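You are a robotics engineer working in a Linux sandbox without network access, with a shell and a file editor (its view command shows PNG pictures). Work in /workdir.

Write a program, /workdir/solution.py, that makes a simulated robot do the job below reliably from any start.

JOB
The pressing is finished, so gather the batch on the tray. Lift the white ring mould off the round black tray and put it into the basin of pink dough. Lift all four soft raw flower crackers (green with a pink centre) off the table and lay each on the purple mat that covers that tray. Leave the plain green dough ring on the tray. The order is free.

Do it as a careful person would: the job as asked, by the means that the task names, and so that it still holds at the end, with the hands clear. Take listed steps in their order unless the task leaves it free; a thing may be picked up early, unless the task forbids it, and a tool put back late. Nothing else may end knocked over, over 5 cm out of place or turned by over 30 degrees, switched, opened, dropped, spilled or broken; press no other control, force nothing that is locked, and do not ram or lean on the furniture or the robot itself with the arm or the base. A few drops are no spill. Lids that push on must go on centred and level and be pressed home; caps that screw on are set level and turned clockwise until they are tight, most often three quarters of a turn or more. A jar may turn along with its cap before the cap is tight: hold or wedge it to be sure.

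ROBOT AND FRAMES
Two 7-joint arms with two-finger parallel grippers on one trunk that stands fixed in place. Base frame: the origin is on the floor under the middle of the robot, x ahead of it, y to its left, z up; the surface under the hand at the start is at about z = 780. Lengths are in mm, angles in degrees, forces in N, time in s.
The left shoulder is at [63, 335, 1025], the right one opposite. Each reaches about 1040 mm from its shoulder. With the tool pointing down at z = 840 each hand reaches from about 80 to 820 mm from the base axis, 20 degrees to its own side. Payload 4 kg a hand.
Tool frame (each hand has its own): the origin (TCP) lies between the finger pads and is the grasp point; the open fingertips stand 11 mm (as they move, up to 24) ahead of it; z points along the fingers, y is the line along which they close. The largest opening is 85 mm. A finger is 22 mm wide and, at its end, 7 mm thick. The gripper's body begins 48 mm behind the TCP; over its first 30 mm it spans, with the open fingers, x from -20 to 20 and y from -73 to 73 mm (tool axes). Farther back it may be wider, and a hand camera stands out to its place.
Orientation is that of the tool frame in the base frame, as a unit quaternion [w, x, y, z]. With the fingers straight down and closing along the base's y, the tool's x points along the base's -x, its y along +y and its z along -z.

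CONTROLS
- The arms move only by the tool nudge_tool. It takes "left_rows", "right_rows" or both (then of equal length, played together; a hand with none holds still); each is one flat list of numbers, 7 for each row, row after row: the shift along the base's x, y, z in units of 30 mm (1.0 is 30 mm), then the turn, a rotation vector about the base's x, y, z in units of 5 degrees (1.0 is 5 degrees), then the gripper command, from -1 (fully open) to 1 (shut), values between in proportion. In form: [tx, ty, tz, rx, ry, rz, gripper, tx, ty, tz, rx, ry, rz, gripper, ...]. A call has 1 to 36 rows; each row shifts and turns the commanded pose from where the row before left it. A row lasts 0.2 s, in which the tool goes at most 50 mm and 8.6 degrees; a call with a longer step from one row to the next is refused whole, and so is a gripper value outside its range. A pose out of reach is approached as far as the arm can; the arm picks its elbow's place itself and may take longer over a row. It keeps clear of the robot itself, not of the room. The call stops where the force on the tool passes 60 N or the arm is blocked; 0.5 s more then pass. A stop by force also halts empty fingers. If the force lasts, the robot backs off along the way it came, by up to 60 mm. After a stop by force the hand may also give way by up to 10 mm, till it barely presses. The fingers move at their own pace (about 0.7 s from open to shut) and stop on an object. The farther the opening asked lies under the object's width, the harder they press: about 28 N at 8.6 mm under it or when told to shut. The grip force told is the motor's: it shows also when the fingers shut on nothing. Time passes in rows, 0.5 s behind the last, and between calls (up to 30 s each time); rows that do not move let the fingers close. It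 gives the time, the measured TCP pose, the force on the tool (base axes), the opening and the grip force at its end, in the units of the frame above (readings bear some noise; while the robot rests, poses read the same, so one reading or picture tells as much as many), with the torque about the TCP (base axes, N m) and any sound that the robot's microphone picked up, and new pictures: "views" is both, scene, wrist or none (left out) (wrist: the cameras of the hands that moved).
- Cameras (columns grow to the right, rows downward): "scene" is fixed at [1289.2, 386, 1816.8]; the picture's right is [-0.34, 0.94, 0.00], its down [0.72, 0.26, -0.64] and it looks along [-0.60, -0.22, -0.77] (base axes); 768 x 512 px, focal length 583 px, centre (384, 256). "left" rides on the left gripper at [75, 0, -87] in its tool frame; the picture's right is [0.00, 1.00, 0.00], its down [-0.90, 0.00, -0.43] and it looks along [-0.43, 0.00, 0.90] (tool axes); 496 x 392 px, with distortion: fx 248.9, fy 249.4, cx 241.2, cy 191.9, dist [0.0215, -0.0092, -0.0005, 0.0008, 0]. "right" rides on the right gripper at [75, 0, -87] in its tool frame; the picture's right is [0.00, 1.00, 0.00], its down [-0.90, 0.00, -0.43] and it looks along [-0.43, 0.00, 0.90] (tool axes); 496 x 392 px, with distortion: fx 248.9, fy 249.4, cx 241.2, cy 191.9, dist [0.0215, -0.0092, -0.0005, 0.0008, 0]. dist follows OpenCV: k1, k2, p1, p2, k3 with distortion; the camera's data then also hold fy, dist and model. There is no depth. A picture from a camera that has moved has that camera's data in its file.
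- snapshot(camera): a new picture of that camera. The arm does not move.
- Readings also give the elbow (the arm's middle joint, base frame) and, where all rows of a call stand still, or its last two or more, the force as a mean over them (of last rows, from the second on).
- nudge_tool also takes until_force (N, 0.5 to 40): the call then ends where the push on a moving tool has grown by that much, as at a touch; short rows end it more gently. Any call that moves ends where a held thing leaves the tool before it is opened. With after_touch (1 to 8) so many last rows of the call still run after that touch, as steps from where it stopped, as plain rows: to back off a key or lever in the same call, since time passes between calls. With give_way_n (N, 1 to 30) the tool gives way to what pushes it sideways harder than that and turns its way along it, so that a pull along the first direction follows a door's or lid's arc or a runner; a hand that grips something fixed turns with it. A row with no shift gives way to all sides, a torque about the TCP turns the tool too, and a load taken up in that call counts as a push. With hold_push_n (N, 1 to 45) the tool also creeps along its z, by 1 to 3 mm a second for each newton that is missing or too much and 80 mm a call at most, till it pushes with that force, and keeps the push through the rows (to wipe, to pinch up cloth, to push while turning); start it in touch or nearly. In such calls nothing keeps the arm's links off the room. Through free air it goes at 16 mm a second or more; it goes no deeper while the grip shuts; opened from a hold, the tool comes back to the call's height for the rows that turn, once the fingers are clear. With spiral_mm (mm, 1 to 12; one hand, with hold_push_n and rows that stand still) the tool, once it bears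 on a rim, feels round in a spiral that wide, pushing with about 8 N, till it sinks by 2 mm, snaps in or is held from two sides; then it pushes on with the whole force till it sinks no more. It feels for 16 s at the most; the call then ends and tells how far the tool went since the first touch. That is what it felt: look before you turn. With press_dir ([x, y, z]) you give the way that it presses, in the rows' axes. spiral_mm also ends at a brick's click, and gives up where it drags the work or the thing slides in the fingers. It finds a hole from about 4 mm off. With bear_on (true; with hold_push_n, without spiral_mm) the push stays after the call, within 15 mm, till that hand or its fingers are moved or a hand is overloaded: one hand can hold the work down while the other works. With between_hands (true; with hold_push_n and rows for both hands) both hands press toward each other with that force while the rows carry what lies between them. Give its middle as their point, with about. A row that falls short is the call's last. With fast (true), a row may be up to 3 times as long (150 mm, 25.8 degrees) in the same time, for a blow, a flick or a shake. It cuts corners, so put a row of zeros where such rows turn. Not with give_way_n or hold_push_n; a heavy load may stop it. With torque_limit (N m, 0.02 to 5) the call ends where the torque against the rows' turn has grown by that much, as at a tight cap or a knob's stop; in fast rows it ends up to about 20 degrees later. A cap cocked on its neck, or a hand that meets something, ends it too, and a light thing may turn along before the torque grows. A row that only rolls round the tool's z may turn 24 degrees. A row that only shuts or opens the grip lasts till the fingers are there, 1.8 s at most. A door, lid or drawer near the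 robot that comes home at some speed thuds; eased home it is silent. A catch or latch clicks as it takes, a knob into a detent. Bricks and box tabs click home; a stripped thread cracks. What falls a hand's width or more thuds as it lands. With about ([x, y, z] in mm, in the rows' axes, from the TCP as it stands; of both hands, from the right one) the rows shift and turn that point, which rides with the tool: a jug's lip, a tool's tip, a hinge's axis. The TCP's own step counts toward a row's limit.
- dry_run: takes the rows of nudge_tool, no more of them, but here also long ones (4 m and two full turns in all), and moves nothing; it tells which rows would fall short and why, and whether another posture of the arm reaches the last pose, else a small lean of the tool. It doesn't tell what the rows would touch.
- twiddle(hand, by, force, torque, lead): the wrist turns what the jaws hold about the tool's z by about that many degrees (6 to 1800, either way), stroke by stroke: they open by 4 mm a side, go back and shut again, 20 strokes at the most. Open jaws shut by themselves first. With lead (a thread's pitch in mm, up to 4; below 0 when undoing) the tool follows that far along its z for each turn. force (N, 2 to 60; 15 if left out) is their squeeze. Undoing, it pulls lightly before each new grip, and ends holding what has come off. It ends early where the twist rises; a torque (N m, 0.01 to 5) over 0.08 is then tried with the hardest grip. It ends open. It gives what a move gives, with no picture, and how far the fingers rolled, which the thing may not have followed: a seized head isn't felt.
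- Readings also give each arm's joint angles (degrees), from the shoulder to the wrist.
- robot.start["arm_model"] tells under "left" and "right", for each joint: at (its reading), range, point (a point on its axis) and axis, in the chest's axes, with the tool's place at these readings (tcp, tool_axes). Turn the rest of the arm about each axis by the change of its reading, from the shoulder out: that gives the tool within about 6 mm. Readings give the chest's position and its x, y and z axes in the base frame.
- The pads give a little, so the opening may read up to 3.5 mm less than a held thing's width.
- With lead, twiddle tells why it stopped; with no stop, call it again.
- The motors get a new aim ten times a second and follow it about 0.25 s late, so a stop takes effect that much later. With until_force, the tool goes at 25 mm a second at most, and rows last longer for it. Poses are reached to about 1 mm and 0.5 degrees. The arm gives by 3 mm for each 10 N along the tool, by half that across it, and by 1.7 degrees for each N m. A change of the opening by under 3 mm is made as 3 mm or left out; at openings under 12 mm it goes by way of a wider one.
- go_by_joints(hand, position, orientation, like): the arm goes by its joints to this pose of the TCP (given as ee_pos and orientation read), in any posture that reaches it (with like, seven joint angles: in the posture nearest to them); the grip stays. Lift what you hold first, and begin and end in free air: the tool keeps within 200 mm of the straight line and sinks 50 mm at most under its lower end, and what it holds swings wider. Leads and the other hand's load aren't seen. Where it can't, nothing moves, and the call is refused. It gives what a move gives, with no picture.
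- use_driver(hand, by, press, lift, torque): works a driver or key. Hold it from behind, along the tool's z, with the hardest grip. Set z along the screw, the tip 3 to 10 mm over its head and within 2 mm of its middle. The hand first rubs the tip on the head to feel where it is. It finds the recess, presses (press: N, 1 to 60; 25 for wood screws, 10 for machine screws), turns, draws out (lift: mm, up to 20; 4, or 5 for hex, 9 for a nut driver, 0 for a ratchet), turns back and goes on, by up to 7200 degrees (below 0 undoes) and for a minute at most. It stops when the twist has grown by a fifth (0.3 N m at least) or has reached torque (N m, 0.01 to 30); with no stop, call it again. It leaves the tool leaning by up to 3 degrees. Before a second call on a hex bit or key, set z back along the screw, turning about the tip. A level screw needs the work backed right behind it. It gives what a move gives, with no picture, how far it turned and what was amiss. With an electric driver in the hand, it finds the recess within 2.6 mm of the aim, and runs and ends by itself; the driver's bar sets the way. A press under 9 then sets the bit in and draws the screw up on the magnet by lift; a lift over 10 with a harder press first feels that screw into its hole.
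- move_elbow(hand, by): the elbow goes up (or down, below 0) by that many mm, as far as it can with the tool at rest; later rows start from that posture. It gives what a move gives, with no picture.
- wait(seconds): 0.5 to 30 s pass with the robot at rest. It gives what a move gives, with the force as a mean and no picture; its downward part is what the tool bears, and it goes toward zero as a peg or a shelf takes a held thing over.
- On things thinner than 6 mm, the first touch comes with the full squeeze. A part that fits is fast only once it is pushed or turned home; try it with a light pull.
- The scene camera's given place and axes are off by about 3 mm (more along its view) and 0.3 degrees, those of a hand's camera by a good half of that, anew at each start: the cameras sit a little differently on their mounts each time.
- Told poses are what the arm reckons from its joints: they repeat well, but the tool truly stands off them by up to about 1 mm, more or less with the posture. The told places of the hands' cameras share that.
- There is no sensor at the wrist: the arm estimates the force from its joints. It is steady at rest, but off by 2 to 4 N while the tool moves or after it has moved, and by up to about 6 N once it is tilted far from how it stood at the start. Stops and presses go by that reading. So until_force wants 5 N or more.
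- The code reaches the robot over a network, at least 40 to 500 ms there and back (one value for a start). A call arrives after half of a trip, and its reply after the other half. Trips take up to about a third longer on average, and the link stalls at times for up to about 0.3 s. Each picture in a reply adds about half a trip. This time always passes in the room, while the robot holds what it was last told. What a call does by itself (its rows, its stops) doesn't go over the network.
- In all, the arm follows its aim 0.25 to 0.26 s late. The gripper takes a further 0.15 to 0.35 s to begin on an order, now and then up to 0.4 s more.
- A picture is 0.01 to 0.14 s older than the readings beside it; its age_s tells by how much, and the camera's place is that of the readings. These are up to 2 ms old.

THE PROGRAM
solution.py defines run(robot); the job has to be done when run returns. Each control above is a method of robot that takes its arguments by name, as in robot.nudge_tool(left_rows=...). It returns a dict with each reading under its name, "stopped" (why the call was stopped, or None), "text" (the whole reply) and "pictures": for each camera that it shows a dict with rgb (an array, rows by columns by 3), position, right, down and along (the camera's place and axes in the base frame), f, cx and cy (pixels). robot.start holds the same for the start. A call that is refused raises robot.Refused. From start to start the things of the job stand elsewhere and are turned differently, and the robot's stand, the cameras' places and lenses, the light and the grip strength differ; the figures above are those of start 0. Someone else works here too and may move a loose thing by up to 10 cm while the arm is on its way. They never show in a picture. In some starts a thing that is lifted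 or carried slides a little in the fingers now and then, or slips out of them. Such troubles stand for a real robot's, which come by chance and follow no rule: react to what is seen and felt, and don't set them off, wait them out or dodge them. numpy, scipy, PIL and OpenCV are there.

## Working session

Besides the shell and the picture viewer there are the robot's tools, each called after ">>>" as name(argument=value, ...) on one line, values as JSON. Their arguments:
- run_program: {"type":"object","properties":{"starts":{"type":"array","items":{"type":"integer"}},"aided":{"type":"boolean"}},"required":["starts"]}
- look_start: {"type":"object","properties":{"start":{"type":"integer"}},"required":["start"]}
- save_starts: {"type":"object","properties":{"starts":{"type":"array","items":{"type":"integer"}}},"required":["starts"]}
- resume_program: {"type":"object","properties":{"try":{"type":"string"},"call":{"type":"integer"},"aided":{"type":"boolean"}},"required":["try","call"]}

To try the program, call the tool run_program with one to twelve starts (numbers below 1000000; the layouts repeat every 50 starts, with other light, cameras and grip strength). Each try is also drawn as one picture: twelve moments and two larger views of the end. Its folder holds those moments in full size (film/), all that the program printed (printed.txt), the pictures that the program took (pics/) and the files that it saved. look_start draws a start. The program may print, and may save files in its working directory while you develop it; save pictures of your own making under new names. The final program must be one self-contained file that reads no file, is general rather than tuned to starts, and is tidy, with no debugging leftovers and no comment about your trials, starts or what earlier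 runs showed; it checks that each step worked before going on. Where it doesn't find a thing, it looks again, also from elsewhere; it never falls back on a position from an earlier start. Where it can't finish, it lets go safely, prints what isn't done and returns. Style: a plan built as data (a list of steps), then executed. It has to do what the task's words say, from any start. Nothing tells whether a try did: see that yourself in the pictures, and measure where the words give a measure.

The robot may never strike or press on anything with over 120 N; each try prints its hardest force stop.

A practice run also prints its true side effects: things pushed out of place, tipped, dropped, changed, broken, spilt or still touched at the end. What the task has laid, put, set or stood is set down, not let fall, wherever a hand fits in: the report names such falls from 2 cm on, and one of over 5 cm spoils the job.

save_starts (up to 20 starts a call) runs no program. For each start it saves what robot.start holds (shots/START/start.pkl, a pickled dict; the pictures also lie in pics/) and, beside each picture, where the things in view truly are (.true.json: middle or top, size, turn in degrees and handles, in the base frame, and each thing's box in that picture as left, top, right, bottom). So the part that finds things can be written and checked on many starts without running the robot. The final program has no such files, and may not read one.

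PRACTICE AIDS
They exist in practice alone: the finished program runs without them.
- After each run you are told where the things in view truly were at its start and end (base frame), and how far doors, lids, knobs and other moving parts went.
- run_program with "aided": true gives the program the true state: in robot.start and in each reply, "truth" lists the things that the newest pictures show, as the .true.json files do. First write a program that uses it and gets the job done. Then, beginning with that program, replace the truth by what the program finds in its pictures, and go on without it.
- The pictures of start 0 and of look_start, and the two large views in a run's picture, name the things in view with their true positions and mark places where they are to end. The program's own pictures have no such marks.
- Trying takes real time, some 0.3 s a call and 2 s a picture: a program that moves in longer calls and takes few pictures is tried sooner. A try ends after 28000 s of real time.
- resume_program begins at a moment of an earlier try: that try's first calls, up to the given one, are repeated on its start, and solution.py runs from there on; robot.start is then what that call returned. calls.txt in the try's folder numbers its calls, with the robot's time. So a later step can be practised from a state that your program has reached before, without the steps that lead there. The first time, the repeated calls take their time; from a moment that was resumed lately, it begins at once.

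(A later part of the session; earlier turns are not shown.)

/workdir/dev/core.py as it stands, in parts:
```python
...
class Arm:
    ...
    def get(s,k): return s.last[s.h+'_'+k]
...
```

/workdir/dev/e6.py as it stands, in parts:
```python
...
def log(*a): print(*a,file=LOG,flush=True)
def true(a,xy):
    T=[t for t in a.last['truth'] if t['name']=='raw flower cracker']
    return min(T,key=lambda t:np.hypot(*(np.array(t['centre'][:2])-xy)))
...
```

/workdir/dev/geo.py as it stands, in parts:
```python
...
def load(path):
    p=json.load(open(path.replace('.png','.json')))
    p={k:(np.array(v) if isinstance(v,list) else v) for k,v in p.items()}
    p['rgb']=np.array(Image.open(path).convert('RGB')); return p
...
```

View /workdir/v/a.png

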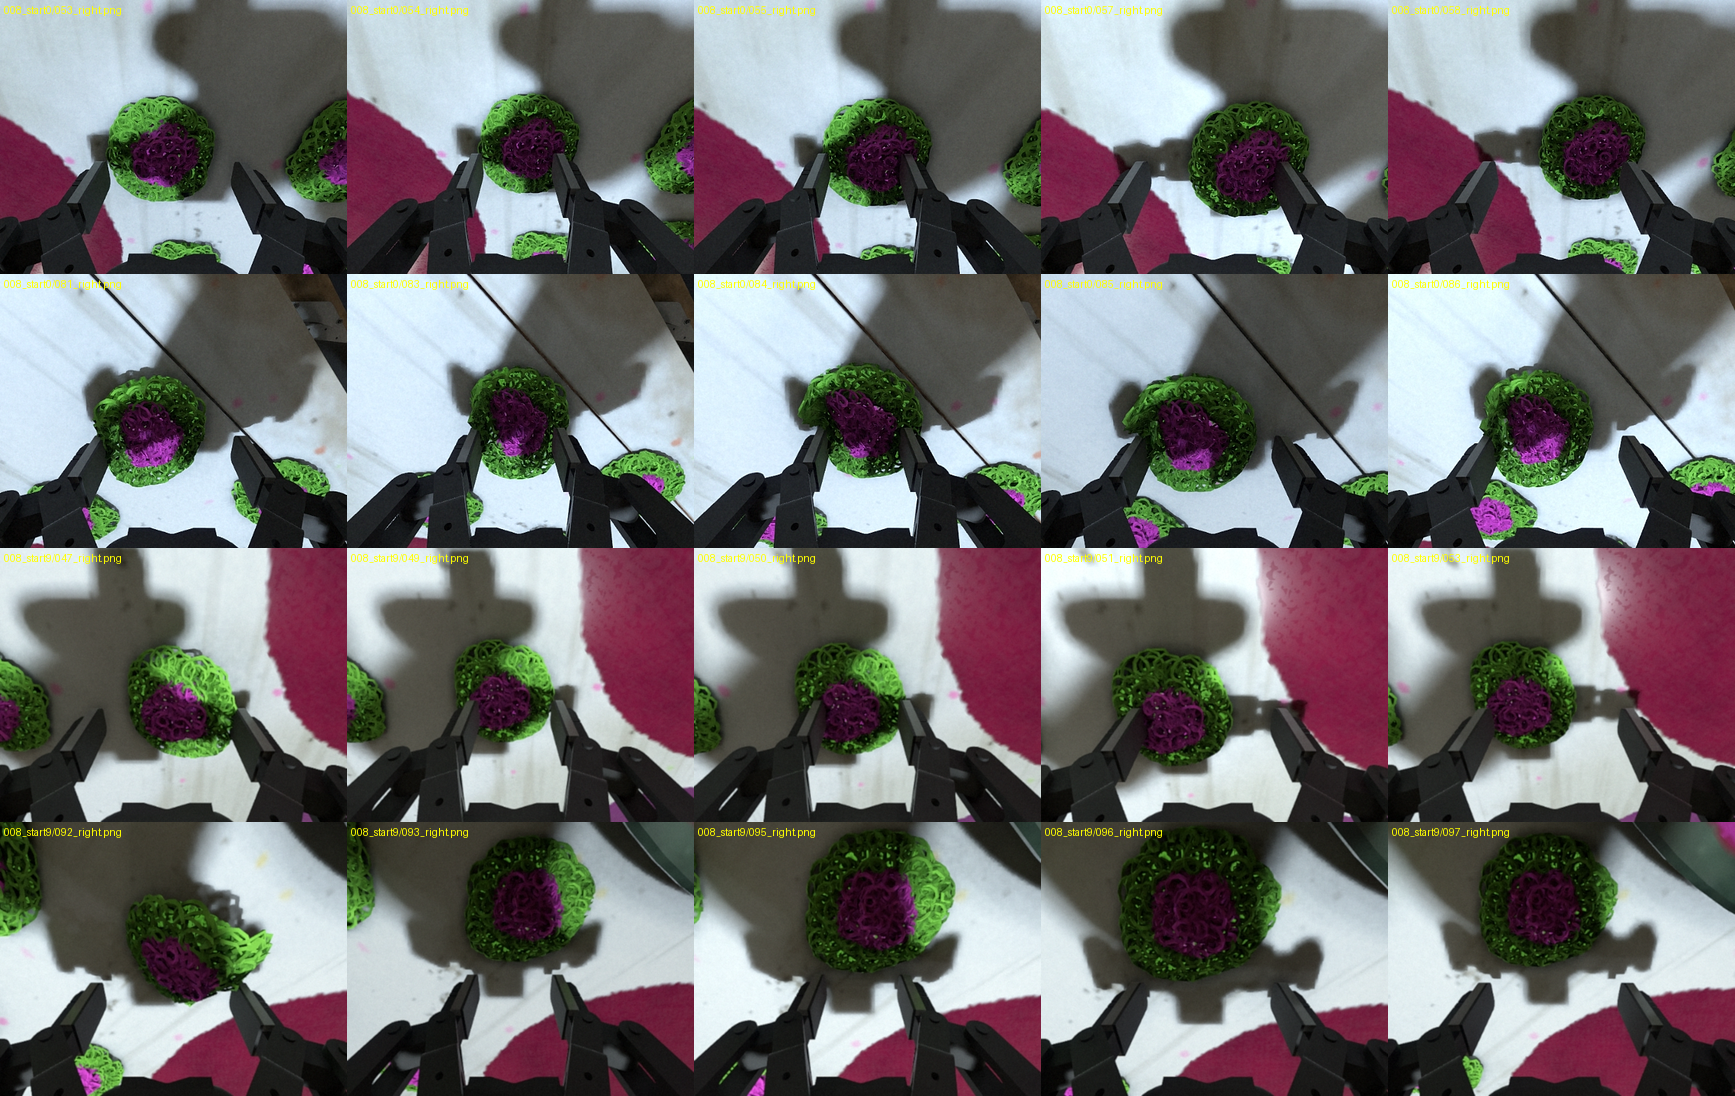

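```bash
cd /workdir; cat > dev/p1_head.py <<'EOF'
"""Put the ring mould into the basin of pink dough and lay the four crackers on the tray.

Lengths are in mm and angles in degrees, in the robot's base frame.
"""
from collections import namedtuple

import cv2
import numpy as np
from scipy import ndimage
from scipy.spatial.transform import Rotation

# Sizes of the things; heights are above the table.
TABLE_Z = 780.0
MAT_HEIGHT, MAT_RADIUS, TRAY_RADIUS = 56.0, 198.0, 212.0
MOULD_HEIGHT, MOULD_RADIUS = 16.0, 44.5
BASIN_HEIGHT, BASIN_RADIUS, DOUGH_HEIGHT = 163.0, 213.0, 34.0
CRACKER_HEIGHT, CRACKER_RADIUS, CRACKERS = 12.0, 46.0, 4
MAT_Z = TABLE_Z + MAT_HEIGHT

WORK_CENTRE, WORK_HALF = np.array([550.0, 0.0]), 800.0
EOF
cat > dev/p2_vision.py <<'EOF'


# ---------------------------------------------------------------- pictures

def norm(v):
    return float(np.linalg.norm(v))


def heading(angle):
    """Unit vectors in the table's plane at these angles from the base's x."""
    return np.stack([np.cos(np.radians(angle)), np.sin(np.radians(angle))], -1)


def project(picture, points):
    """Column and row of base-frame points in a picture (NaN where they are far out of view)."""
    d = np.asarray(points, float) - picture["position"]
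    depth = d @ picture["along"]
    depth = np.where(depth < 1, np.nan, depth)
    x, y = d @ picture["right"] / depth, d @ picture["down"] / depth
    if picture.get("dist") is not None:
        k1, k2, p1, p2, k3 = picture["dist"]
        r2 = x * x + y * y
        r2 = np.where(r2 > 3, np.nan, r2)
        gain = 1 + k1 * r2 + k2 * r2 ** 2 + k3 * r2 ** 3
        x, y = (x * gain + 2 * p1 * x * y + p2 * (r2 + 2 * x * x),
                y * gain + p1 * (r2 + 2 * y * y) + 2 * p2 * x * y)
    return np.stack([picture["cx"] + picture["f"] * x,
                     picture["cy"] + picture.get("fy", picture["f"]) * y], -1)


class TopView:
    """A picture redrawn as a square map of the level plane at height z, `cell` mm to a pixel."""

    def __init__(self, picture, centre, half, z, cell, blur=0.0):
        count = int(2 * half / cell) | 1
        axis = (np.arange(count) - count // 2) * cell
        self.cell = cell
        self.xy = np.stack(np.meshgrid(centre[0] + axis, centre[1] + axis, indexing="ij"), -1)
        pixels = project(picture, np.dstack([self.xy, np.full((count, count), z)]))
        u, v = np.nan_to_num(pixels, nan=-9.0).astype(np.float32).transpose(2, 0, 1)
        rows, columns = picture["rgb"].shape[:2]
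        self.seen = (u >= 0) & (u <= columns - 1) & (v >= 0) & (v <= rows - 1)
        rgb = cv2.remap(np.asarray(picture["rgb"], np.float32), u, v, cv2.INTER_LINEAR)
        if blur:
            rgb = cv2.GaussianBlur(rgb, (0, 0), blur / cell)
        self.r, self.g, self.b = rgb.transpose(2, 0, 1)

    @property
    def green(self):
        return (self.g - self.r > 0.15 * (self.g + 10)) & (self.g - self.b > 0.3 * (self.g + 10))

    @property
    def pink(self):
        return np.minimum(self.r, self.b) - self.g > 0.2 * (np.maximum(self.r, self.b) + 10)

    @property
    def teal(self):
        return (self.g - self.r > 0.2 * (self.g + 10)) & (self.b > self.r) & (self.b < 1.1 * self.g)

    @property
    def wood(self):
        return (self.r - self.b > 0.2 * (self.r + 10)) & (self.g > self.b)

    @property
    def dark(self):
        return np.maximum(np.maximum(self.r, self.g), self.b) < 75

    def share(self, mask, inner, outer):
        """For a ring around each pixel, the part of it that is seen to lie in the mask."""
        reach = int(outer / self.cell) + 1
        radius = np.hypot(*np.mgrid[-reach:reach + 1, -reach:reach + 1]) * self.cell
        kernel = ((radius >= inner) & (radius <= outer)).astype(np.float32)
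        return cv2.filter2D((mask * self.seen).astype(np.float32), -1, kernel / kernel.sum(),
                            borderType=cv2.BORDER_CONSTANT)

    def sample(self, values, points):
        index = (np.asarray(points) - self.xy[0, 0]) / self.cell
        return ndimage.map_coordinates(np.asarray(values, np.float32),
                                       [index[..., 0], index[..., 1]], order=1)

    def within(self, centre, radius):
        return np.linalg.norm(self.xy - centre, axis=-1) < radius

    def best(self, score):
        index = np.unravel_index(np.argmax(score), score.shape)
        return self.xy[index].copy(), float(score[index])


def find_tray(pictures):
    """Middle of the raised purple mat with a black rim; mats on the table do not line up there."""
    total = seen = 0
    for picture in pictures:
        view = TopView(picture, WORK_CENTRE, WORK_HALF, MAT_Z, 4)
        mat = view.r - view.g > 0.15 * (view.r + 10)
        rim = MAT_RADIUS + 4, TRAY_RADIUS
        total += (view.share(view.pink, 0, MAT_RADIUS - 20) * 0.5
                  + view.share(mat, MAT_RADIUS - 14, MAT_RADIUS - 2) - view.share(mat, *rim)
                  + view.share(view.dark, *rim) * 0.5)
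        seen += view.share(view.seen, *rim)
    centre, score = view.best(total / np.maximum(seen, 0.8 * len(pictures)))
    return centre, score


def find_basin(pictures):
    """Middle of the green basin that holds pink dough."""
    total = seen = dough = 0
    for picture in pictures:
        view = TopView(picture, WORK_CENTRE, WORK_HALF, TABLE_Z + BASIN_HEIGHT, 4)
        total += (view.share(view.teal, BASIN_RADIUS - 16, BASIN_RADIUS - 2)
                  - view.share(view.teal, BASIN_RADIUS + 2, BASIN_RADIUS + 16))
        seen += view.share(view.seen, BASIN_RADIUS - 16, BASIN_RADIUS + 16)
        dough += view.share(view.pink * 1.0 - view.green, 0, BASIN_RADIUS - 10)
    centre, score = view.best(total / np.maximum(seen, 0.6) * (dough > 0.03))
    return centre, score


def mould_score(picture, centre, half, z, cell):
    """How well a thin white circle of the mould's size fits around each point of a top view."""
    view = TopView(picture, centre, half + MOULD_RADIUS + 10, z, cell, blur=0.7)
    light = np.log(view.g + 25)
    size = light.shape[::-1]

    def shifted(image, by):
        matrix = np.array([[1, 0, -by[1] / cell], [0, 1, -by[0] / cell]], np.float32)
        return cv2.warpAffine(image, matrix, size)

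    seen = ndimage.binary_erosion(view.seen, iterations=int(8 / cell))
    total, spokes = 0, heading(np.arange(0, 180, 7.5))
    for spoke in spokes:
        ridge = light - np.maximum(shifted(light, 6 * spoke), shifted(light, -6 * spoke))
        ridge = (np.clip(ridge / 0.3, 0, 1) * seen).astype(np.float32)
        total += shifted(ridge, MOULD_RADIUS * spoke) + shifted(ridge, -MOULD_RADIUS * spoke)
    return view, total / (2 * len(spokes)) * view.within(centre, half)


def find_mould(pictures, centre, half, z, cell=1.5):
    """Middle of the mould's upper rim, looked for at height z within `half` of the centre."""
    scores = [mould_score(picture, centre, half, z, cell) for picture in pictures]
    view = scores[0][0]
    slack = 1 if len(pictures) == 1 else int(6 / cell) | 1
    total = sum(ndimage.maximum_filter(score, slack) + 0.2 * score for _, score in scores)
    return view.best(total / (1.2 * len(pictures)))


def find_rounds(picture, centre, half, z):
    """Middles of the cracker-sized green rounds in a picture, taken to lie at height z."""
    view = TopView(picture, centre, half, z, 2, blur=2)
    green = view.green
    score = (view.share(green, 28, 41) + 0.2 * view.share(view.pink | green, 0, 22)
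             - 0.7 * view.share(green, 51, 58))
    found = []
    while True:
        middle, best = view.best(score)
        if best < 0.65:
            return found
        found.append((middle, best))
        score[view.within(middle, 60)] = 0
EOF
cat > dev/t_vis.py <<'EOF'
import sys,json,pickle,time
exec(open('dev/p1_head.py').read()+open('dev/p2_vision.py').read())
np.set_printoptions(precision=0,suppress=True)
for s in range(20):
    d=pickle.load(open(f'shots/{s}/start.pkl','rb')); P=d['pictures']
    T=[t for c in P for t in json.load(open(f'shots/{s}/pics/000_{c}.true.json'))['things']]
    g=lambda n:np.array([t for t in T if t['name']==n][0]['centre'][:2])
    t0=time.time()
    tr,ts=find_tray(list(P.values())); tr1,ts1=find_tray([P['scene']])
    b,bs=find_basin([P['scene']])
    m,ms=find_mould(list(P.values()),tr,200,MAT_Z+MOULD_HEIGHT)
    one=[find_mould([P[c]],tr,200,MAT_Z+MOULD_HEIGHT) for c in P]
    R=[(c,[round(b,1) for m_,b in find_rounds(P[c],WORK_CENTRE,WORK_HALF,786)]) for c in ('scene','right')]
    print(s,tr-g('round footed tray'),'%.2f'%ts,tr1-g('round footed tray'),'%.2f'%ts1,'| B',b-g('pink dough basin'),'%.2f'%bs,'| M',m-g('ring mould'),'%.2f'%ms,*['%.0f/%.2f'%(norm(a-g('ring mould')),b) for a,b in one],R[0][1],R[1][1],'%.1f'%(time.time()-t0))
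EOF
python3 dev/t_vis.py
```

```text
0 [1. 0.] 1.20 [5. 4.] 1.22 | B [-2. -2.] 0.92 | M [ 0. -2.] 0.53 9/0.55 1/0.52 3/0.54 [1.1, 1.1, 1.1, 1.0, 0.9, 0.8, 0.8, 0.8, 0.8, 0.8, 0.7, 0.7, 0.7] [1.2, 1.2, 1.1, 1.1] 0.9
1 [ 7. -4.] 1.06 [ 7. -4.] 1.27 | B [ 1. -6.] 0.87 | M [ 0. -6.] 0.35 8/0.54 216/0.09 4/0.49 [1.2, 1.1, 1.1, 1.1, 1.0, 0.8, 0.8, 0.8, 0.8, 0.7, 0.7, 0.7] [1.2, 1.1, 1.1, 0.8] 0.8
2 [ 1. -2.] 1.19 [ 309. -734.] 1.36 | B [-1. -4.] 0.92 | M [-0. -2.] 0.57 6/0.53 4/0.50 4/0.80 [1.1, 1.1, 1.1, 1.0, 1.0, 0.8, 0.8, 0.8, 0.8, 0.7, 0.7, 0.7, 0.7] [1.2, 1.2, 1.2, 1.1] 0.8
3 [1. 2.] 1.17 [ 317. -730.] 1.27 | B [-2.  0.] 0.91 | M [-2. -2.] 0.51 5/0.58 2/0.53 4/0.46 [1.1, 1.1, 1.1, 1.0, 0.9, 0.9, 0.8, 0.8, 0.8, 0.7, 0.7, 0.7] [1.2, 1.2, 1.1, 1.1, 1.1] 0.8
4 [ 1. -2.] 1.06 [13.  6.] 1.27 | B [6. 4.] 0.87 | M [ 6. -4.] 0.37 9/0.59 7/0.55 264/0.11 [1.1, 1.1, 1.1, 1.0, 0.9, 0.8, 0.8, 0.8, 0.7, 0.7, 0.7, 0.7] [1.2, 1.2, 1.1, 1.1] 0.8
5 [1. 2.] 1.29 [457.  42.] 1.20 | B [-10.   0.] 0.68 | M [-6.  0.] 0.52 18/0.53 4/0.55 2/0.65 [1.1, 1.1, 1.1, 1.0, 0.9, 0.9, 0.9, 0.7] [1.2, 1.2, 1.1, 1.1, 1.1] 0.7
6 [ 1. -2.] 1.27 [ 5. -2.] 1.24 | B [  2. -20.] 0.67 | M [ 0. -3.] 0.62 6/0.58 3/0.61 3/0.68 [1.2, 1.2, 1.1, 1.1, 1.1] [1.2, 1.2, 1.1, 1.1, 1.1] 0.7
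7 [3. 2.] 1.24 [ 3. 10.] 1.23 | B [0. 0.] 0.75 | M [-2.  1.] 0.55 7/0.52 2/0.65 1/0.56 [1.1, 1.1, 1.1, 1.0, 1.0] [1.2, 1.2, 1.1, 1.1, 1.1] 0.7
8 [3. 0.] 1.18 [3. 8.] 1.23 | B [-8. -2.] 0.86 | M [-2. -4.] 0.50 11/0.54 8/0.56 3/0.46 [1.1, 1.1, 1.1, 1.0, 0.9, 0.8, 0.8, 0.7, 0.7, 0.7, 0.7, 0.7] [1.2, 1.2, 1.2, 1.1] 0.7
9 [-3.  0.] 1.34 [5. 8.] 1.40 | B [ 2. -2.] 0.84 | M [0. 2.] 0.55 6/0.75 4/0.58 1/0.44 [1.2, 1.2, 1.2, 1.1, 1.0, 0.9, 0.8, 0.7, 0.7, 0.7] [1.2, 1.2, 1.1, 1.1, 1.0] 0.7
10 [1. 2.] 1.31 [1. 6.] 1.30 | B [-6.  0.] 0.83 | M [-2. -2.] 0.57 4/0.56 2/0.69 5/0.48 [1.1, 1.0, 1.0, 0.9, 0.9, 0.8, 0.8, 0.8, 0.7, 0.7] [1.2, 1.2, 1.1, 1.1] 0.7
11 [3. 2.] 1.29 [-13.  10.] 1.19 | B [5. 0.] 0.64 | M [-1.  3.] 0.58 8/0.53 2/0.68 0/0.59 [1.2, 1.2, 1.1, 1.1, 1.1] [1.2, 1.2, 1.1, 1.1, 0.7] 0.7
12 [-1. -2.] 1.21 [ 7. 14.] 1.23 | B [5. 8.] 0.79 | M [0. 2.] 0.56 4/0.60 4/0.63 3/0.51 [1.1, 0.9, 0.9, 0.9, 0.8, 0.8, 0.8, 0.7, 0.7, 0.7, 0.7, 0.7] [1.2, 1.2, 1.1, 1.1, 1.1] 0.8
13 [ 3. -2.] 1.15 [443.  30.] 1.38 | B [-8. -8.] 0.82 | M [-2. -3.] 0.52 11/0.54 4/0.56 0/0.62 [1.1, 1.1, 1.1, 1.0, 1.0, 0.9, 0.8, 0.8, 0.8, 0.7, 0.7, 0.7] [1.2, 1.1, 1.1, 1.1] 0.8
14 [-1.  0.] 1.43 [11. 12.] 1.35 | B [0. 2.] 0.91 | M [0. 1.] 0.68 5/0.63 2/0.75 2/0.75 [1.2, 1.1, 1.1, 1.0, 0.9, 0.8, 0.8, 0.8, 0.7, 0.7, 0.7] [1.2, 1.2, 1.1, 1.1, 1.0] 0.8
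15 [ 3. -4.] 1.03 [759. 440.] 1.41 | B [-4. -6.] 0.75 | M [ 0. -1.] 0.36 6/0.53 0/0.54 8/0.24 [1.2, 1.2, 1.1, 1.1, 1.1] [1.2, 1.2, 1.1, 1.1] 0.7
16 [ 3. -2.] 1.29 [ 3. -2.] 1.37 | B [-4. -4.] 0.87 | M [-2. -2.] 0.56 7/0.61 1/0.62 4/0.53 [1.2, 1.1, 1.1, 1.0, 1.0, 0.8, 0.8, 0.8, 0.7, 0.7, 0.7, 0.7] [1.2, 1.2, 1.1, 1.1] 0.8
17 [ 3. -2.] 1.05 [11. 10.] 1.24 | B [4. 4.] 0.87 | M [ 2. -1.] 0.62 5/0.55 4/0.74 2/0.62 [1.1, 1.1, 1.0, 0.9, 0.9, 0.8, 0.8, 0.7, 0.7, 0.7, 0.7, 0.7, 0.7] [1.2, 1.2, 1.2, 1.1] 0.8
18 [-1. -4.] 1.28 [743. 424.] 1.26 | B [ -4. -14.] 0.77 | M [ 0. -4.] 0.49 9/0.52 6/0.56 3/0.51 [1.2, 1.2, 1.1, 1.1, 1.1] [1.2, 1.2, 1.1, 1.1] 0.6
19 [-1.  0.] 1.29 [3. 0.] 1.20 | B [-4. -6.] 0.87 | M [-1. -4.] 0.65 13/0.56 1/0.69 3/0.75 [1.1, 1.1, 1.1, 1.0, 0.9, 0.8, 0.8, 0.8, 0.8, 0.7, 0.7, 0.7, 0.7, 0.7] [1.2, 1.2, 1.1, 1.1, 1.0] 0.8
```

```bash
cd /workdir; cat > dev/t_rad.py <<'EOF'
import sys,json,pickle,time
exec(open('dev/p1_head.py').read()+open('dev/p2_vision.py').read())
sys.path.insert(0,'dev'); from geo import load
p=load('runs/003_start0/pics/042_left.png')
for R_ in (43,44,44.5,45,46,47,48):
    MOULD_RADIUS=R_
    print(R_,find_mould([p],np.array([484,21.]),40,851,0.75))
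EOF
python3 dev/t_rad.py
python3 - <<'EOF'
s=open('/workdir/dev/p2_vision.py').read()
a=s.index('def find_tray'); b=s.index('def find_basin')
s=s[:a]+'''def find_tray(pictures):
    """Middle of the raised purple mat that has a black rim and green dough on it, or None."""
    total = seen = dough = 0
    for picture in pictures:
        view = TopView(picture, WORK_CENTRE, WORK_HALF, MAT_Z, 4)
        mat = view.r - view.g > 0.15 * (view.r + 10)
        rim = MAT_RADIUS + 4, TRAY_RADIUS
        total += (0.5 * view.share(view.pink | view.green, 0, MAT_RADIUS - 20)
                  + view.share(mat, MAT_RADIUS - 14, MAT_RADIUS - 2) - view.share(mat, *rim)
                  + 0.5 * view.share(view.dark, *rim))
        seen += view.share(view.seen, *rim)
        dough += view.share(view.green, 0, MAT_RADIUS - 10)
    centre, score = view.best(total / np.maximum(seen, 0.8) * (dough > 0.02))
    return centre if score > 0.85 else None


'''+s[b:]
s=s.replace('''holds pink dough."""''','''holds pink dough, or None."""').replace('''(dough > 0.03))
    return centre, score''','''(dough > 0.03))
    return centre if score > 0.5 else None


def find_bare_floor(picture, basin):
    """The place on the basin's floor that leaves the mould most room from dough and wall."""
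    view = TopView(picture, basin, BASIN_RADIUS, TABLE_Z + FLOOR_HEIGHT + 10, 2, blur=2)
    taken = ndimage.binary_opening(view.pink, iterations=6) | ~view.seen
    taken |= ndimage.binary_opening(view.wood, iterations=2) | ~view.within(basin, FLOOR_RADIUS)
    return view.best(ndimage.distance_transform_edt(~taken) * view.cell)''')
s=s.replace('''        found.append((middle, best))
        score[view.within(middle, 60)] = 0
''','''        found.append(middle)
        score[view.within(middle, 60)] = 0


def find_outline(picture, near, z):
    """Middle and edge points of the cracker within 35 mm of `near` at height z, or None."""
    view = TopView(picture, near, 105, z, 0.75, blur=0.75)
    ring = ndimage.binary_closing(view.green, iterations=3)
    body = ring | (ndimage.binary_fill_holes(ring) & (view.pink | view.dark))
    body = ndimage.binary_closing(body, iterations=3)
    middle, depth = view.best(ndimage.distance_transform_edt(body) * view.cell * view.within(near, 35))
    if depth < 20:
        return None
    angles, radii = np.arange(0, 360, 5), np.arange(15, 62, 0.25)
    spokes = heading(angles)
    for _ in range(3):
        outside = view.sample(body, middle + spokes[:, None] * radii[:, None]) < 0.5
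        radius, free = radii[outside.argmax(1)], outside.any(1)
        if free.mean() < 0.4:
            return None
        free &= radius < np.median(radius[free]) + 10
        reach = spokes * np.interp(angles, angles[free], radius[free], period=360)[:, None]
        edge, middle = middle + reach, middle + 2 * reach.mean(0)
    return Outline(middle, edge)


class Outline(namedtuple("Outline", "middle edge")):
    def span(self, yaw):
        """Width that the pads meet at this yaw of the hand, and the point midway between them."""
        across = heading(yaw + 90)
        offsets = self.edge - self.middle
        met = offsets[np.abs(offsets @ heading(yaw)) < FINGER_WIDTH / 2 + 1] @ across
        return np.ptp(met), self.middle + across * (met.max() + met.min()) / 2
''')
open('/workdir/dev/p2_vision.py','w').write(s)
EOF
cat > dev/p1_head.py <<'EOF'
"""Put the ring mould into the basin of pink dough and lay the four crackers on the tray.

Lengths are in mm and angles in degrees, in the robot's base frame.
"""
from collections import namedtuple

import cv2
import numpy as np
from scipy import ndimage
from scipy.spatial.transform import Rotation

# Sizes of the things; heights are above what they stand on.
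TABLE_Z = 780.0
MAT_HEIGHT, MAT_RADIUS, TRAY_RADIUS = 56.0, 198.0, 212.0
MOULD_HEIGHT, MOULD_RADIUS = 16.0, 45.0
BASIN_HEIGHT, BASIN_RADIUS, FLOOR_HEIGHT, FLOOR_RADIUS = 163.0, 213.0, 7.0, 128.0
CRACKER_HEIGHT, CRACKER_RADIUS, CRACKERS = 12.0, 46.0, 4
MAT_Z = TABLE_Z + MAT_HEIGHT

# The robot and the part of the table in front of it.
OPEN, FINGER_WIDTH, FINGER_THICKNESS = 85.0, 22.0, 7.0
SHOULDER = {"left": np.array([63.0, 335.0]), "right": np.array([63.0, -335.0])}
REST = {"left": np.array([400.0, 450.0]), "right": np.array([400.0, -450.0])}
HIGH_Z = TABLE_Z + 300
WORK_CENTRE, WORK_HALF = np.array([550.0, 0.0]), 800.0

# How the things are handled.
MOULD_LEAN = 20.0
SQUEEZE = 30.0
SPOT_RADIUS = 98.0
CARRY_Z = MAT_Z + 22


class Trouble(Exception):
    """A part of a step did not work out."""
EOF
cat > dev/p3_arm.py <<'EOF'


# ---------------------------------------------------------------- arms

class Pose(namedtuple("Pose", "x y z yaw roll lean opening", defaults=(0.0, 0.0, OPEN))):
    """A hand, placed by the point midway between its fingertips.

    At yaw 0 the jaws close along the base's y and the camera looks along x. Roll raises the finger
    on the +y side; lean points the fingers the way that the camera looks.
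    """

    @property
    def xy(self):
        return np.array(self[:2])

    @property
    def rotation(self):
        return Rotation.from_euler("ZXY", [self.yaw, self.roll, 180 - self.lean], degrees=True)

    @property
    def tcp(self):
        """The fingers swing on links, so their tips stand farther ahead as they close."""
        ahead = np.sqrt(57.15 ** 2 - (self.opening / 2 - 5.4) ** 2) - 32.5
        return np.array(self[:3]) - self.rotation.apply([0, 0, ahead])

    def but(self, xy=None, **changes):
        if xy is not None:
            changes.update(x=xy[0], y=xy[1])
        return self._replace(**changes)

    def fingertip(self, side):
        """Inner edge of the fingertip on the tool's +y (side 1) or -y (side -1)."""
        return np.array(self[:3]) + self.rotation.apply([0, side * self.opening / 2, 0])

    def with_fingertip(self, side, point):
        x, y, z = np.array(self[:3]) + point - self.fingertip(side)
        return self.but(x=x, y=y, z=z)

    def blend(self, other, count):
        return [Pose(*values) for values in np.linspace(self, other, count + 1)[1:]]


def turn_between(a, b):
    return np.degrees((b.rotation * a.rotation.inv()).as_rotvec())


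def path_through(start, waypoints, step, turn=8.0):
    """Poses from the start through the waypoints, at most `step` and `turn` apart."""
    path = [start]
    for goal in waypoints:
        last = path[-1]
        count = max(norm(goal.tcp - last.tcp) / step, np.abs(np.subtract(goal, last)[3:6]).sum() / turn)
        path += last.blend(goal, max(1, int(np.ceil(count - 1e-6))))
    return path[1:]


class Arm:
    def __init__(self, robot, side):
        self.robot, self.side, self.reply = robot, side, robot.start
        model = robot.start["arm_model"][side]
        self.wrist_way = -np.sign(np.dot(model["axis"][6], model["tool_axes"][2]))
        self.pose = Pose(0.0, 0.0, 0.0, 0.0)
        self.pose = self.measured()

    def read(self, name):
        return self.reply[f"{self.side}_{name}"]

    @property
    def picture(self):
        return self.reply["pictures"][self.side]

    def measured(self):
        w, x, y, z = self.read("orientation")
        level = Rotation.from_quat([x, y, z, w]) * Rotation.from_euler("y", -180, degrees=True)
        yaw, roll, pitch = level.as_euler("ZXY", degrees=True)
        yaw += 360 * round((self.pose.yaw - yaw) / 360)
        pose = Pose(0.0, 0.0, 0.0, yaw, roll, -pitch, self.pose.opening)
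        x, y, z = np.array(self.read("ee_pos")) - pose.tcp
        return pose.but(x=x, y=y, z=z)

    def rows(self, path):
        values = []
        for a, b in zip([self.pose] + path, path):
            values += [*(b.tcp - a.tcp) / 30, *turn_between(a, b) / 5, np.clip(1 - 2 * b.opening / OPEN, -1, 1)]
        return {f"{self.side}_rows": [float(v) for v in values]}

    def yaws(self, spacing, offset=0.0):
        """Yaws that keep the last joint well inside its range."""
        middle = self.pose.yaw - self.wrist_way * self.read("joint angles")[6]
        return [yaw for yaw in np.arange(-720, 720, spacing) + offset if abs(yaw - middle) <= 125]

    def reaches(self, *waypoints):
        path = path_through(self.pose, waypoints, 250, 45)
        return len(path) <= 36 and "fall short" not in self.robot.dry_run(**self.rows(path))["text"]

    def go(self, *waypoints, step=45.0, look=False):
        """Move through the waypoints; with `look`, the hand's camera takes a picture at the end."""
        path = path_through(self.pose, waypoints, step)
        while path:
            part, path = path[:36], path[36:]
            views = "wrist" if look and not path else "none"
            self.reply = self.robot.nudge_tool(**self.rows(part), views=views)
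            self.pose, now = part[-1], self.measured()
            if self.reply["stopped"] or norm(now.tcp - self.pose.tcp) > 8 or norm(turn_between(now, self.pose)) > 4:
                self.pose = now
                raise Trouble(self.reply["stopped"] or f"the {self.side} hand fell short of its goal")
        if look and self.side not in self.reply["pictures"]:
            self.reply["pictures"] = self.robot.snapshot(camera=self.side)["pictures"]

    def feel_down(self, depth, force=5.0):
        """Sink by `depth` at most and stop at a touch; tells whether there was one."""
        path = path_through(self.pose, [self.pose.but(z=self.pose.z - depth)], 3.0)[:36]
        self.reply = self.robot.nudge_tool(**self.rows(path), until_force=force)
        self.pose = self.pose.but(z=self.measured().z) if self.reply["stopped"] else path[-1]
        return bool(self.reply["stopped"])

    def jaw_path(self, opening, start=None):
        """Poses that work the jaws slowly while the fingertips keep their height."""
        start = start or self.pose
        count = max(1, int(abs(opening - start.opening) / 3.8))
        return start.blend(start.but(opening=opening), count)

    def look_over(self, xy, z=HIGH_Z):
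        """Look down on a place with open jaws from this height; gives the picture."""
        above = self.pose.but(z=max(self.pose.z, z))
        for yaw in sorted(self.yaws(30, self.pose.yaw % 30) + [self.pose.yaw], key=lambda y: abs(y - self.pose.yaw)):
            view = Pose(*(xy - heading(yaw) * 0.17 * (z - TABLE_Z)), z, yaw)
            route = [above.but(z=max(self.pose.z, min(z, MAT_Z + 90))), view.but(z=max(z, min(above.z, MAT_Z + 90))), view]
            if self.reaches(*route):
                self.go(*route, look=True)
                return self.picture
        raise Trouble(f"the {self.side} hand cannot look at {np.round(xy)}")
EOF
cat > dev/p4_job.py <<'EOF'


# ---------------------------------------------------------------- the job

def spread_spots(tray, taken, count):
    """Places near the tray's middle for `count` crackers, as far from each other and the taken ones as can be."""
    grid = np.mgrid[-100:101:5, -100:101:5].reshape(2, -1).T
    grid = tray + grid[np.linalg.norm(grid, axis=1) <= SPOT_RADIUS]
    best_room, best = -1.0, None
    for turn in range(0, 360, 15):
        spots = list(tray + SPOT_RADIUS * heading(turn + 72.0 * np.arange(count)))
        for index in list(range(count)) * 8:
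            others = np.array(taken + spots[:index] + spots[index + 1:]).reshape(-1, 2)
            crowding = (np.linalg.norm(grid[:, None] - others, axis=2) / 100 + 0.01) ** -8.0
            spots[index] = grid[np.argmin(crowding.sum(1))]
        room = min([norm(a - b) for i, a in enumerate(spots) for b in taken + spots[:i]], default=0.0)
        if room > best_room:
            best_room, best = room, spots
    return best


def finger_room(xy, yaw, reach, rounds):
    """Least gap between the green rounds and fingers that stand `reach` to either side of xy."""
    fingers = [xy + side * reach * heading(yaw + 90) for side in (-1, 1)]
    return min([norm(finger - other) - CRACKER_RADIUS for finger in fingers for other in rounds], default=99.0)


class Job:
    def __init__(self, robot):
        self.robot = robot
        self.left, self.right = Arm(robot, "left"), Arm(robot, "right")
        self.tray = self.basin = self.mould = None
        self.on_tray, self.on_table = [], []

    def scene(self):
        return self.robot.snapshot(camera="scene")["pictures"]["scene"]

    def survey(self):
        pictures = self.robot.start["pictures"]
        self.tray = find_tray(list(pictures.values()))
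        self.basin = find_basin([pictures["scene"]])
        self.mould, _ = find_mould(list(pictures.values()), self.tray, MAT_RADIUS, MAT_Z + MOULD_HEIGHT)
        self.on_tray = [p for p in find_rounds(pictures["scene"], self.tray, 260, MAT_Z + 6) if norm(p - self.tray) < MAT_RADIUS]
        self.on_table = self.table_crackers(pictures["right"])
        self.rest(self.right)

    def rest(self, arm):
        arm.look_over(REST[arm.side])

    def table_crackers(self, picture):
        found = []
        for xy in find_rounds(picture, SHOULDER["right"], 760, TABLE_Z + 6):
            eye = picture["position"]
            over_tray = xy + (eye[:2] - xy) * MAT_HEIGHT / (eye[2] - TABLE_Z - 6)
            if norm(over_tray - self.tray) > MAT_RADIUS and norm(xy - SHOULDER["right"]) < 720:
                found.append(xy)
        return found

    # ---- the mould

    def move_mould(self):
        arm = self.left
        out = self.basin - SHOULDER["left"]
        yaw = np.degrees(np.arctan2(out[1], out[0]))
        view = Pose(*(self.basin - heading(yaw) * 30), HIGH_Z + 20, yaw, lean=-25.0).but(yaw=arm.yaws(360, yaw + 180)[0])
        arm.go(arm.pose.but(z=HIGH_Z + 20), view, look=True)
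        self.basin = find_basin([arm.picture])
        spot, room = find_bare_floor(arm.picture, self.basin)
        print("basin", self.basin, "spot", spot, room)
        yaw = view.yaw
        side = np.sign((self.basin - spot) @ heading(yaw + 90))
        picture = arm.look_over(self.mould, MAT_Z + 130)
        self.mould, score = find_mould([picture], self.mould, 130, MAT_Z + MOULD_HEIGHT, 1.0)
        print("mould", self.mould, score)
        corner = FINGER_WIDTH / 2 * np.sin(np.radians(MOULD_LEAN))
        wall = Pose(*(self.mould + side * MOULD_RADIUS * heading(yaw + 90)), MAT_Z + 2.5 + corner, yaw, 0.0, -MOULD_LEAN, 34.0)
        arm.go(wall.but(z=MAT_Z + 45), look=True)
        self.mould, score = find_mould([arm.picture], self.mould, 40, MAT_Z + MOULD_HEIGHT, 0.75)
        print("mould", self.mould, score)
        wall = wall.but(self.mould + side * MOULD_RADIUS * heading(yaw + 90))
        arm.go(wall.but(z=MAT_Z + 28), wall, step=7)
        arm.go(*arm.jaw_path(14.0), *[wall.but(opening=0.0)] * 4)
        print("grip", arm.read("width"), arm.read("gripper_force"))
        arm.go(arm.pose.but(z=MAT_Z + 35), step=10, look=True)
        print("held", find_mould([arm.picture], self.mould, 30, MAT_Z + MOULD_HEIGHT + arm.pose.z - wall.z, 0.75))
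        over = TABLE_Z + BASIN_HEIGHT + 45
        towards = (self.mould - self.basin) / norm(self.mould - self.basin)
        offset = wall.xy - self.mould
        arm.go(arm.pose.but(self.basin + towards * (BASIN_RADIUS + 90) + offset, z=over),
               arm.pose.but(self.basin + offset, z=over), step=35)
        arm.go(arm.pose.but(spot + offset, z=TABLE_Z + 75), step=25, look=True)
        print("touch", arm.feel_down(70), arm.pose, arm.read("wrist_force"))
        arm.go(arm.pose.but(opening=26.0), *[arm.pose.but(opening=26.0)] * 3, look=True)
        arm.go(arm.pose.but(z=arm.pose.z + 40), step=10, look=True)
        arm.go(arm.pose.but(self.basin, z=over), view, look=True)
        self.rest(arm)

    # ---- the crackers

    def take_cracker(self, xy, others, spot):
        arm, surface = self.right, TABLE_Z
        outline = find_outline(arm.look_over(xy, surface + 80), xy, surface + 4)
        if outline is None:
            raise Trouble("the cracker is no longer where it was")

        def cost(yaw):
            width, middle = outline.span(yaw)
            tray_gap = min(norm(middle + side * 75 * heading(yaw + 90) - self.tray) for side in (-1, 1)) - TRAY_RADIUS
            return (width + max(0, 8 - finger_room(middle, yaw, 50, others)) + 3 * max(0, 25 - tray_gap)
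                    + 0.005 * abs(yaw - arm.pose.yaw))

        for yaw in sorted(arm.yaws(10), key=cost)[:12]:
            low = Pose(*outline.middle, surface + 25, yaw)
            if arm.reaches(low.but(z=arm.pose.z), low.but(z=surface), low.but(z=CARRY_Z), low.but(spot, z=CARRY_Z)):
                break
        else:
            raise Trouble("the cracker is out of reach")
        arm.go(low.but(z=arm.pose.z), low, step=20, look=True)
        outline = find_outline(arm.picture, outline.middle, surface + 4)
        if outline is None or norm(outline.middle - low.xy) > 12:
            raise Trouble("the cracker has moved")
        width, middle = outline.span(yaw)
        across = heading(yaw + 90)
        side = 1 if finger_room(middle + 4 * across, yaw, 50, others) >= finger_room(middle - 4 * across, yaw, 50, others) else -1
        tilted = low.but(roll=-4.0 * side)
        arm.go(tilted.with_fingertip(side, [*(middle + side * across * (width / 2 + 2)), surface + 9]))
        if not arm.feel_down(14):
            raise Trouble("the table is not where it should be")
        surface = arm.pose.fingertip(side)[2] - 0.5
        print("surface %.1f width %.1f yaw %.0f" % (surface, width, yaw), arm.read("joint angles"))
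        if abs(surface - TABLE_Z) > 3:
            raise Trouble("the finger came down on something")
        rim = [*(middle + side * across * (width / 2 - 5)), surface + 0.3]
        level = low.with_fingertip(side, rim).but(z=surface - 0.8)
        arm.go(tilted.with_fingertip(side, rim), *arm.pose.with_fingertip(side, rim).blend(level, 3), step=3)
        grip = level.but(middle, opening=width - SQUEEZE)
        arm.go(*[pose for pose in level.blend(grip, len(arm.jaw_path(grip.opening))) for _ in range(2)], look=True)
        self.note("shut")
        arm.go(grip.but(z=surface + 22), step=6, look=True)
        self.note("lift")

    def sag(self):
        """How far the cracker's middle hangs below where it was gripped, or None if it is not there."""
        pose = self.right.pose
        outline = find_outline(self.right.picture, pose.xy, pose.z + 4)
        return None if outline is None else -1.4 * (outline.middle - pose.xy) @ heading(pose.yaw)

    def note(self, tag):
        pass

    def lay_cracker(self, spot):
        arm = self.right
        start = arm.pose.but(z=CARRY_Z)

        def cost(yaw):
            return max(0, 25 - finger_room(spot, yaw, 70, self.on_tray)) + 0.1 * abs(yaw - start.yaw)

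        end = start.but(spot, yaw=min(arm.yaws(10), key=cost))
        arm.go(*path_through(arm.pose, [start], 15), end, step=35, look=True)
        self.note("carried")
        sag = self.sag()
        if sag is None or sag > 22:
            raise Trouble("the cracker slipped out on the way")
        down = end.but(z=MAT_Z + 2.5)
        arm.go(down, down, *arm.jaw_path(OPEN, down), step=6, look=True)
        self.note("open")
        for attempt in range(4):
            base = arm.pose
            before = find_outline(arm.picture, base.xy, MAT_Z + 5)
            arm.go(base.but(z=base.z + 18), step=5, look=True)
            self.note("up")
            after = find_outline(arm.picture, base.xy, MAT_Z + 5)
            ahead, across = heading(base.yaw), heading(base.yaw + 90)
            print("   before %.1f %.1f shift %.1f %.1f" % ((before.middle - base.xy) @ ahead, (before.middle - base.xy) @ across, (after.middle - before.middle) @ ahead, (after.middle - before.middle) @ across))
            if (after.middle - before.middle) @ ahead < 3.0:
                break
            side = np.sign((after.middle - base.xy) @ across)
            self.strip(base, side)
        arm.go(arm.pose.but(z=MAT_Z + 50), step=8, look=True)
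        self.note("clear")

    def strip(self, base, side):
        """Pin the cracker's middle with the free finger and draw the caught one (on `side`) out of its rim."""
        arm = self.right
        caught = base.fingertip(side) + [0, 0, 4]
        tilts = [base.but(roll=roll).with_fingertip(side, caught) for roll in np.linspace(0, -30 * side, 6)]
        closing = [pose.with_fingertip(side, caught) for pose in arm.jaw_path(40.0, tilts[-1])]
        pressed = base.but(opening=40.0).with_fingertip(side, caught).but(z=MAT_Z + 8)
        arm.go(*tilts, *closing, look=True)
        arm.go(*closing[-1].blend(pressed, 6), look=True)
        self.note("pressed")
        pin = pressed.fingertip(-side)
        drawn = pressed.but(roll=12.0 * side, opening=OPEN)
        arm.go(*[pose.with_fingertip(-side, pin) for pose in pressed.blend(drawn, 11)], look=True)
        self.note("drawn")
        arm.go(arm.pose.but(z=arm.pose.z + 8), base.but(arm.pose.xy, z=MAT_Z + 18), step=5, look=True)
        self.note("stripped")
        raise Trouble("stripped")

    def move_cracker(self, remaining):
        arm = self.right
        self.on_table = self.table_crackers(arm.look_over(np.mean(self.on_table, 0)))
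        xy = min(self.on_table, key=lambda p: norm(p - self.tray))
        spot = max(spread_spots(self.tray, self.on_tray, remaining), key=lambda p: norm(p - xy))
        try:
            self.take_cracker(xy, [p for p in self.on_table if p is not xy], spot)
            self.lay_cracker(spot)
        except Trouble as trouble:
            print("TROUBLE", trouble)
        picture = arm.look_over(self.tray)
        self.on_tray = [p for p in find_rounds(picture, self.tray, 260, MAT_Z + 6) if norm(p - self.tray) < MAT_RADIUS]
        print("on tray", np.round(self.on_tray).tolist())


def run(robot):
    job = Job(robot)
    job.survey()
    job.move_mould()
    for remaining in (4, 3, 2, 1):
        job.move_cracker(remaining)
    job.rest(job.right)
EOF
cat > dev/p9_dev.py <<'EOF'


import builtins
_LOG = open("log.txt", "w")
def print(*a, **k):
    builtins.print(*a, file=_LOG, flush=True)
def _note(self, tag):
    arm = self.right
    T = [t for t in arm.reply.get("truth", []) if t["name"] == "raw flower cracker"]
    m = arm.measured(); sag = self.sag()
    s = "  %-8s t %.1f w %.1f gf %.1f Fz %.1f tipz %.1f sag %s" % (tag, arm.reply["time_s"], arm.read("width"), arm.read("gripper_force"), arm.read("wrist_force")[2], m.z, "None" if sag is None else "%.1f" % sag)
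    if T:
        t = min(T, key=lambda t: norm(np.array(t["centre"][:2]) - m.xy)); d = np.array(t["centre"][:2]) - m.xy
        s += " | true z %.0f top %.0f rel %.1f d %.0f %.0f" % (t["centre"][2], t["top_z"], t["centre"][2] - m.z, d @ heading(m.yaw), d @ heading(m.yaw + 90))
    print(s)
Job.note = _note
EOF
cat > mk.sh <<'EOF'
cd /workdir; cat dev/p1_head.py dev/p2_vision.py dev/p3_arm.py dev/p4_job.py $@ > solution.py; python3 -c "import ast;ast.parse(open('solution.py').read())"
EOF
sh mk.sh dev/p9_dev.py
```

```text
43 (array([487.75,  24.  ]), 0.4755241572856903)
44 (array([487.  ,  23.25]), 0.48403823375701904)
44.5 (array([487.  ,  21.75]), 0.5068138837814331)
45 (array([487. ,  19.5]), 0.5397891402244568)
46 (array([482.5,  19.5]), 0.9069158434867859)
47 (array([482.5,  19.5]), 0.9475501775741577)
48 (array([483.25,  20.25]), 0.9476024508476257)  File "<stdin>", line 21
    return centre, score''','''(dough > 0.03))
IndentationError: unexpected indent
```

>>> run_program(starts=[0], aided=true)

```text
start 0: the program crashed; ended at 0 s after 0 calls; force stops 0; side effects: none; picture: runs/009_start0/film.png
truly, at the start (base frame, mm): ring mould middle [484.0, 21.0, 842.0], turned 107.0 degrees; pink dough basin middle [784.0, 450.0, 863.0], turned -90.0 degrees; raw flower cracker middle [352.0, -335.0, 784.0]; round tray top top [449.0, 8.0, 832.0], turned -90.0 degrees; raw flower cracker middle [361.0, -449.0, 784.0]; raw flower cracker middle [485.0, -306.0, 785.0]; raw flower cracker middle [500.0, -449.0, 784.0]; net mat middle [439.0, 2.0, 835.0], its own corners [[301.0, 143.0, 835.0], [301.0, -135.0, 835.0], [561.0, -152.0, 835.0], [578.0, 141.0, 835.0]], 100% lying open; net mat middle [448.0, 8.0, 834.0], its own corners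 [[318.0, 157.0, 834.0], [296.0, -124.0, 834.0], [578.0, -142.0, 834.0], [583.0, 154.0, 834.0]], 100% lying open; net mat middle [453.0, 12.0, 833.0], its own corners [[311.0, 158.0, 833.0], [320.0, -144.0, 833.0], [595.0, -134.0, 833.0], [585.0, 166.0, 833.0]], 100% lying open; green dough ring middle [436.0, 141.0, 839.0]; round footed tray middle [449.0, 8.0, 806.0], turned -90.0 degrees
truly, at the end (base frame, mm): ring mould middle [484.0, 21.0, 842.0], turned 107.0 degrees; pink dough basin middle [784.0, 450.0, 863.0], turned -90.0 degrees; raw flower cracker middle [352.0, -335.0, 784.0]; round tray top top [449.0, 8.0, 832.0], turned -90.0 degrees; raw flower cracker middle [361.0, -449.0, 784.0]; raw flower cracker middle [485.0, -306.0, 785.0]; raw flower cracker middle [500.0, -449.0, 784.0]; net mat middle [439.0, 2.0, 835.0], its own corners [[301.0, 143.0, 835.0], [301.0, -135.0, 835.0], [561.0, -152.0, 835.0], [578.0, 141.0, 835.0]], 100% lying open; net mat middle [448.0, 8.0, 834.0], its own corners [[318.0, 157.0, 834.0], [296.0, -124.0, 834.0], [578.0, -142.0, 834.0], [583.0, 154.0, 834.0]], 100% lying open; net mat middle [453.0, 12.0, 833.0], its own corners [[311.0, 158.0, 833.0], [320.0, -144.0, 833.0], [595.0, -134.0, 833.0], [585.0, 166.0, 833.0]], 100% lying open; green dough ring middle [436.0, 141.0, 839.0]; round footed tray middle [449.0, 8.0, 806.0], turned -90.0 degrees
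Traceback (most recent call last):
  File "solution.py", line 541, in run
    job.survey()
    ~~~~~~~~~~^^
  File "solution.py", line 366, in survey
    self.mould, _ = find_mould(list(pictures.values()), self.tray, MAT_RADIUS, MAT_Z + MOULD_HEIGHT)
                    ~~~~~~~~~~^^^^^^^^^^^^^^^^^^^^^^^^^^^^^^^^^^^^^^^^^^^^^^^^^^^^^^^^^^^^^^^^^^^^^^
  File "solution.py", line 173, in find_mould
    scores = [mould_score(picture, centre, half, z, cell) for picture in pictures]
              ~~~~~~~~~~~^^^^^^^^^^^^^^^^^^^^^^^^^^^^^^^^
  File "solution.py", line 154, in mould_score
    view = TopView(picture, centre, half + MOULD_RADIUS + 10, z, cell, blur=0.7)
  File "solution.py", line 73, in __init__
    self.xy = np.stack(np.meshgrid(centre[0] + axis, centre[1] + axis, indexing="ij"), -1)
                                   ~~~~~~~~~~^~~~~~
ValueError: operands could not be broadcast together with shapes (2,) (337,)
```

```bash
cd /workdir; d=$(ls -d runs/* | tail -1); echo $d; cat $d/log.txt
```

```text
runs/009_start0
```

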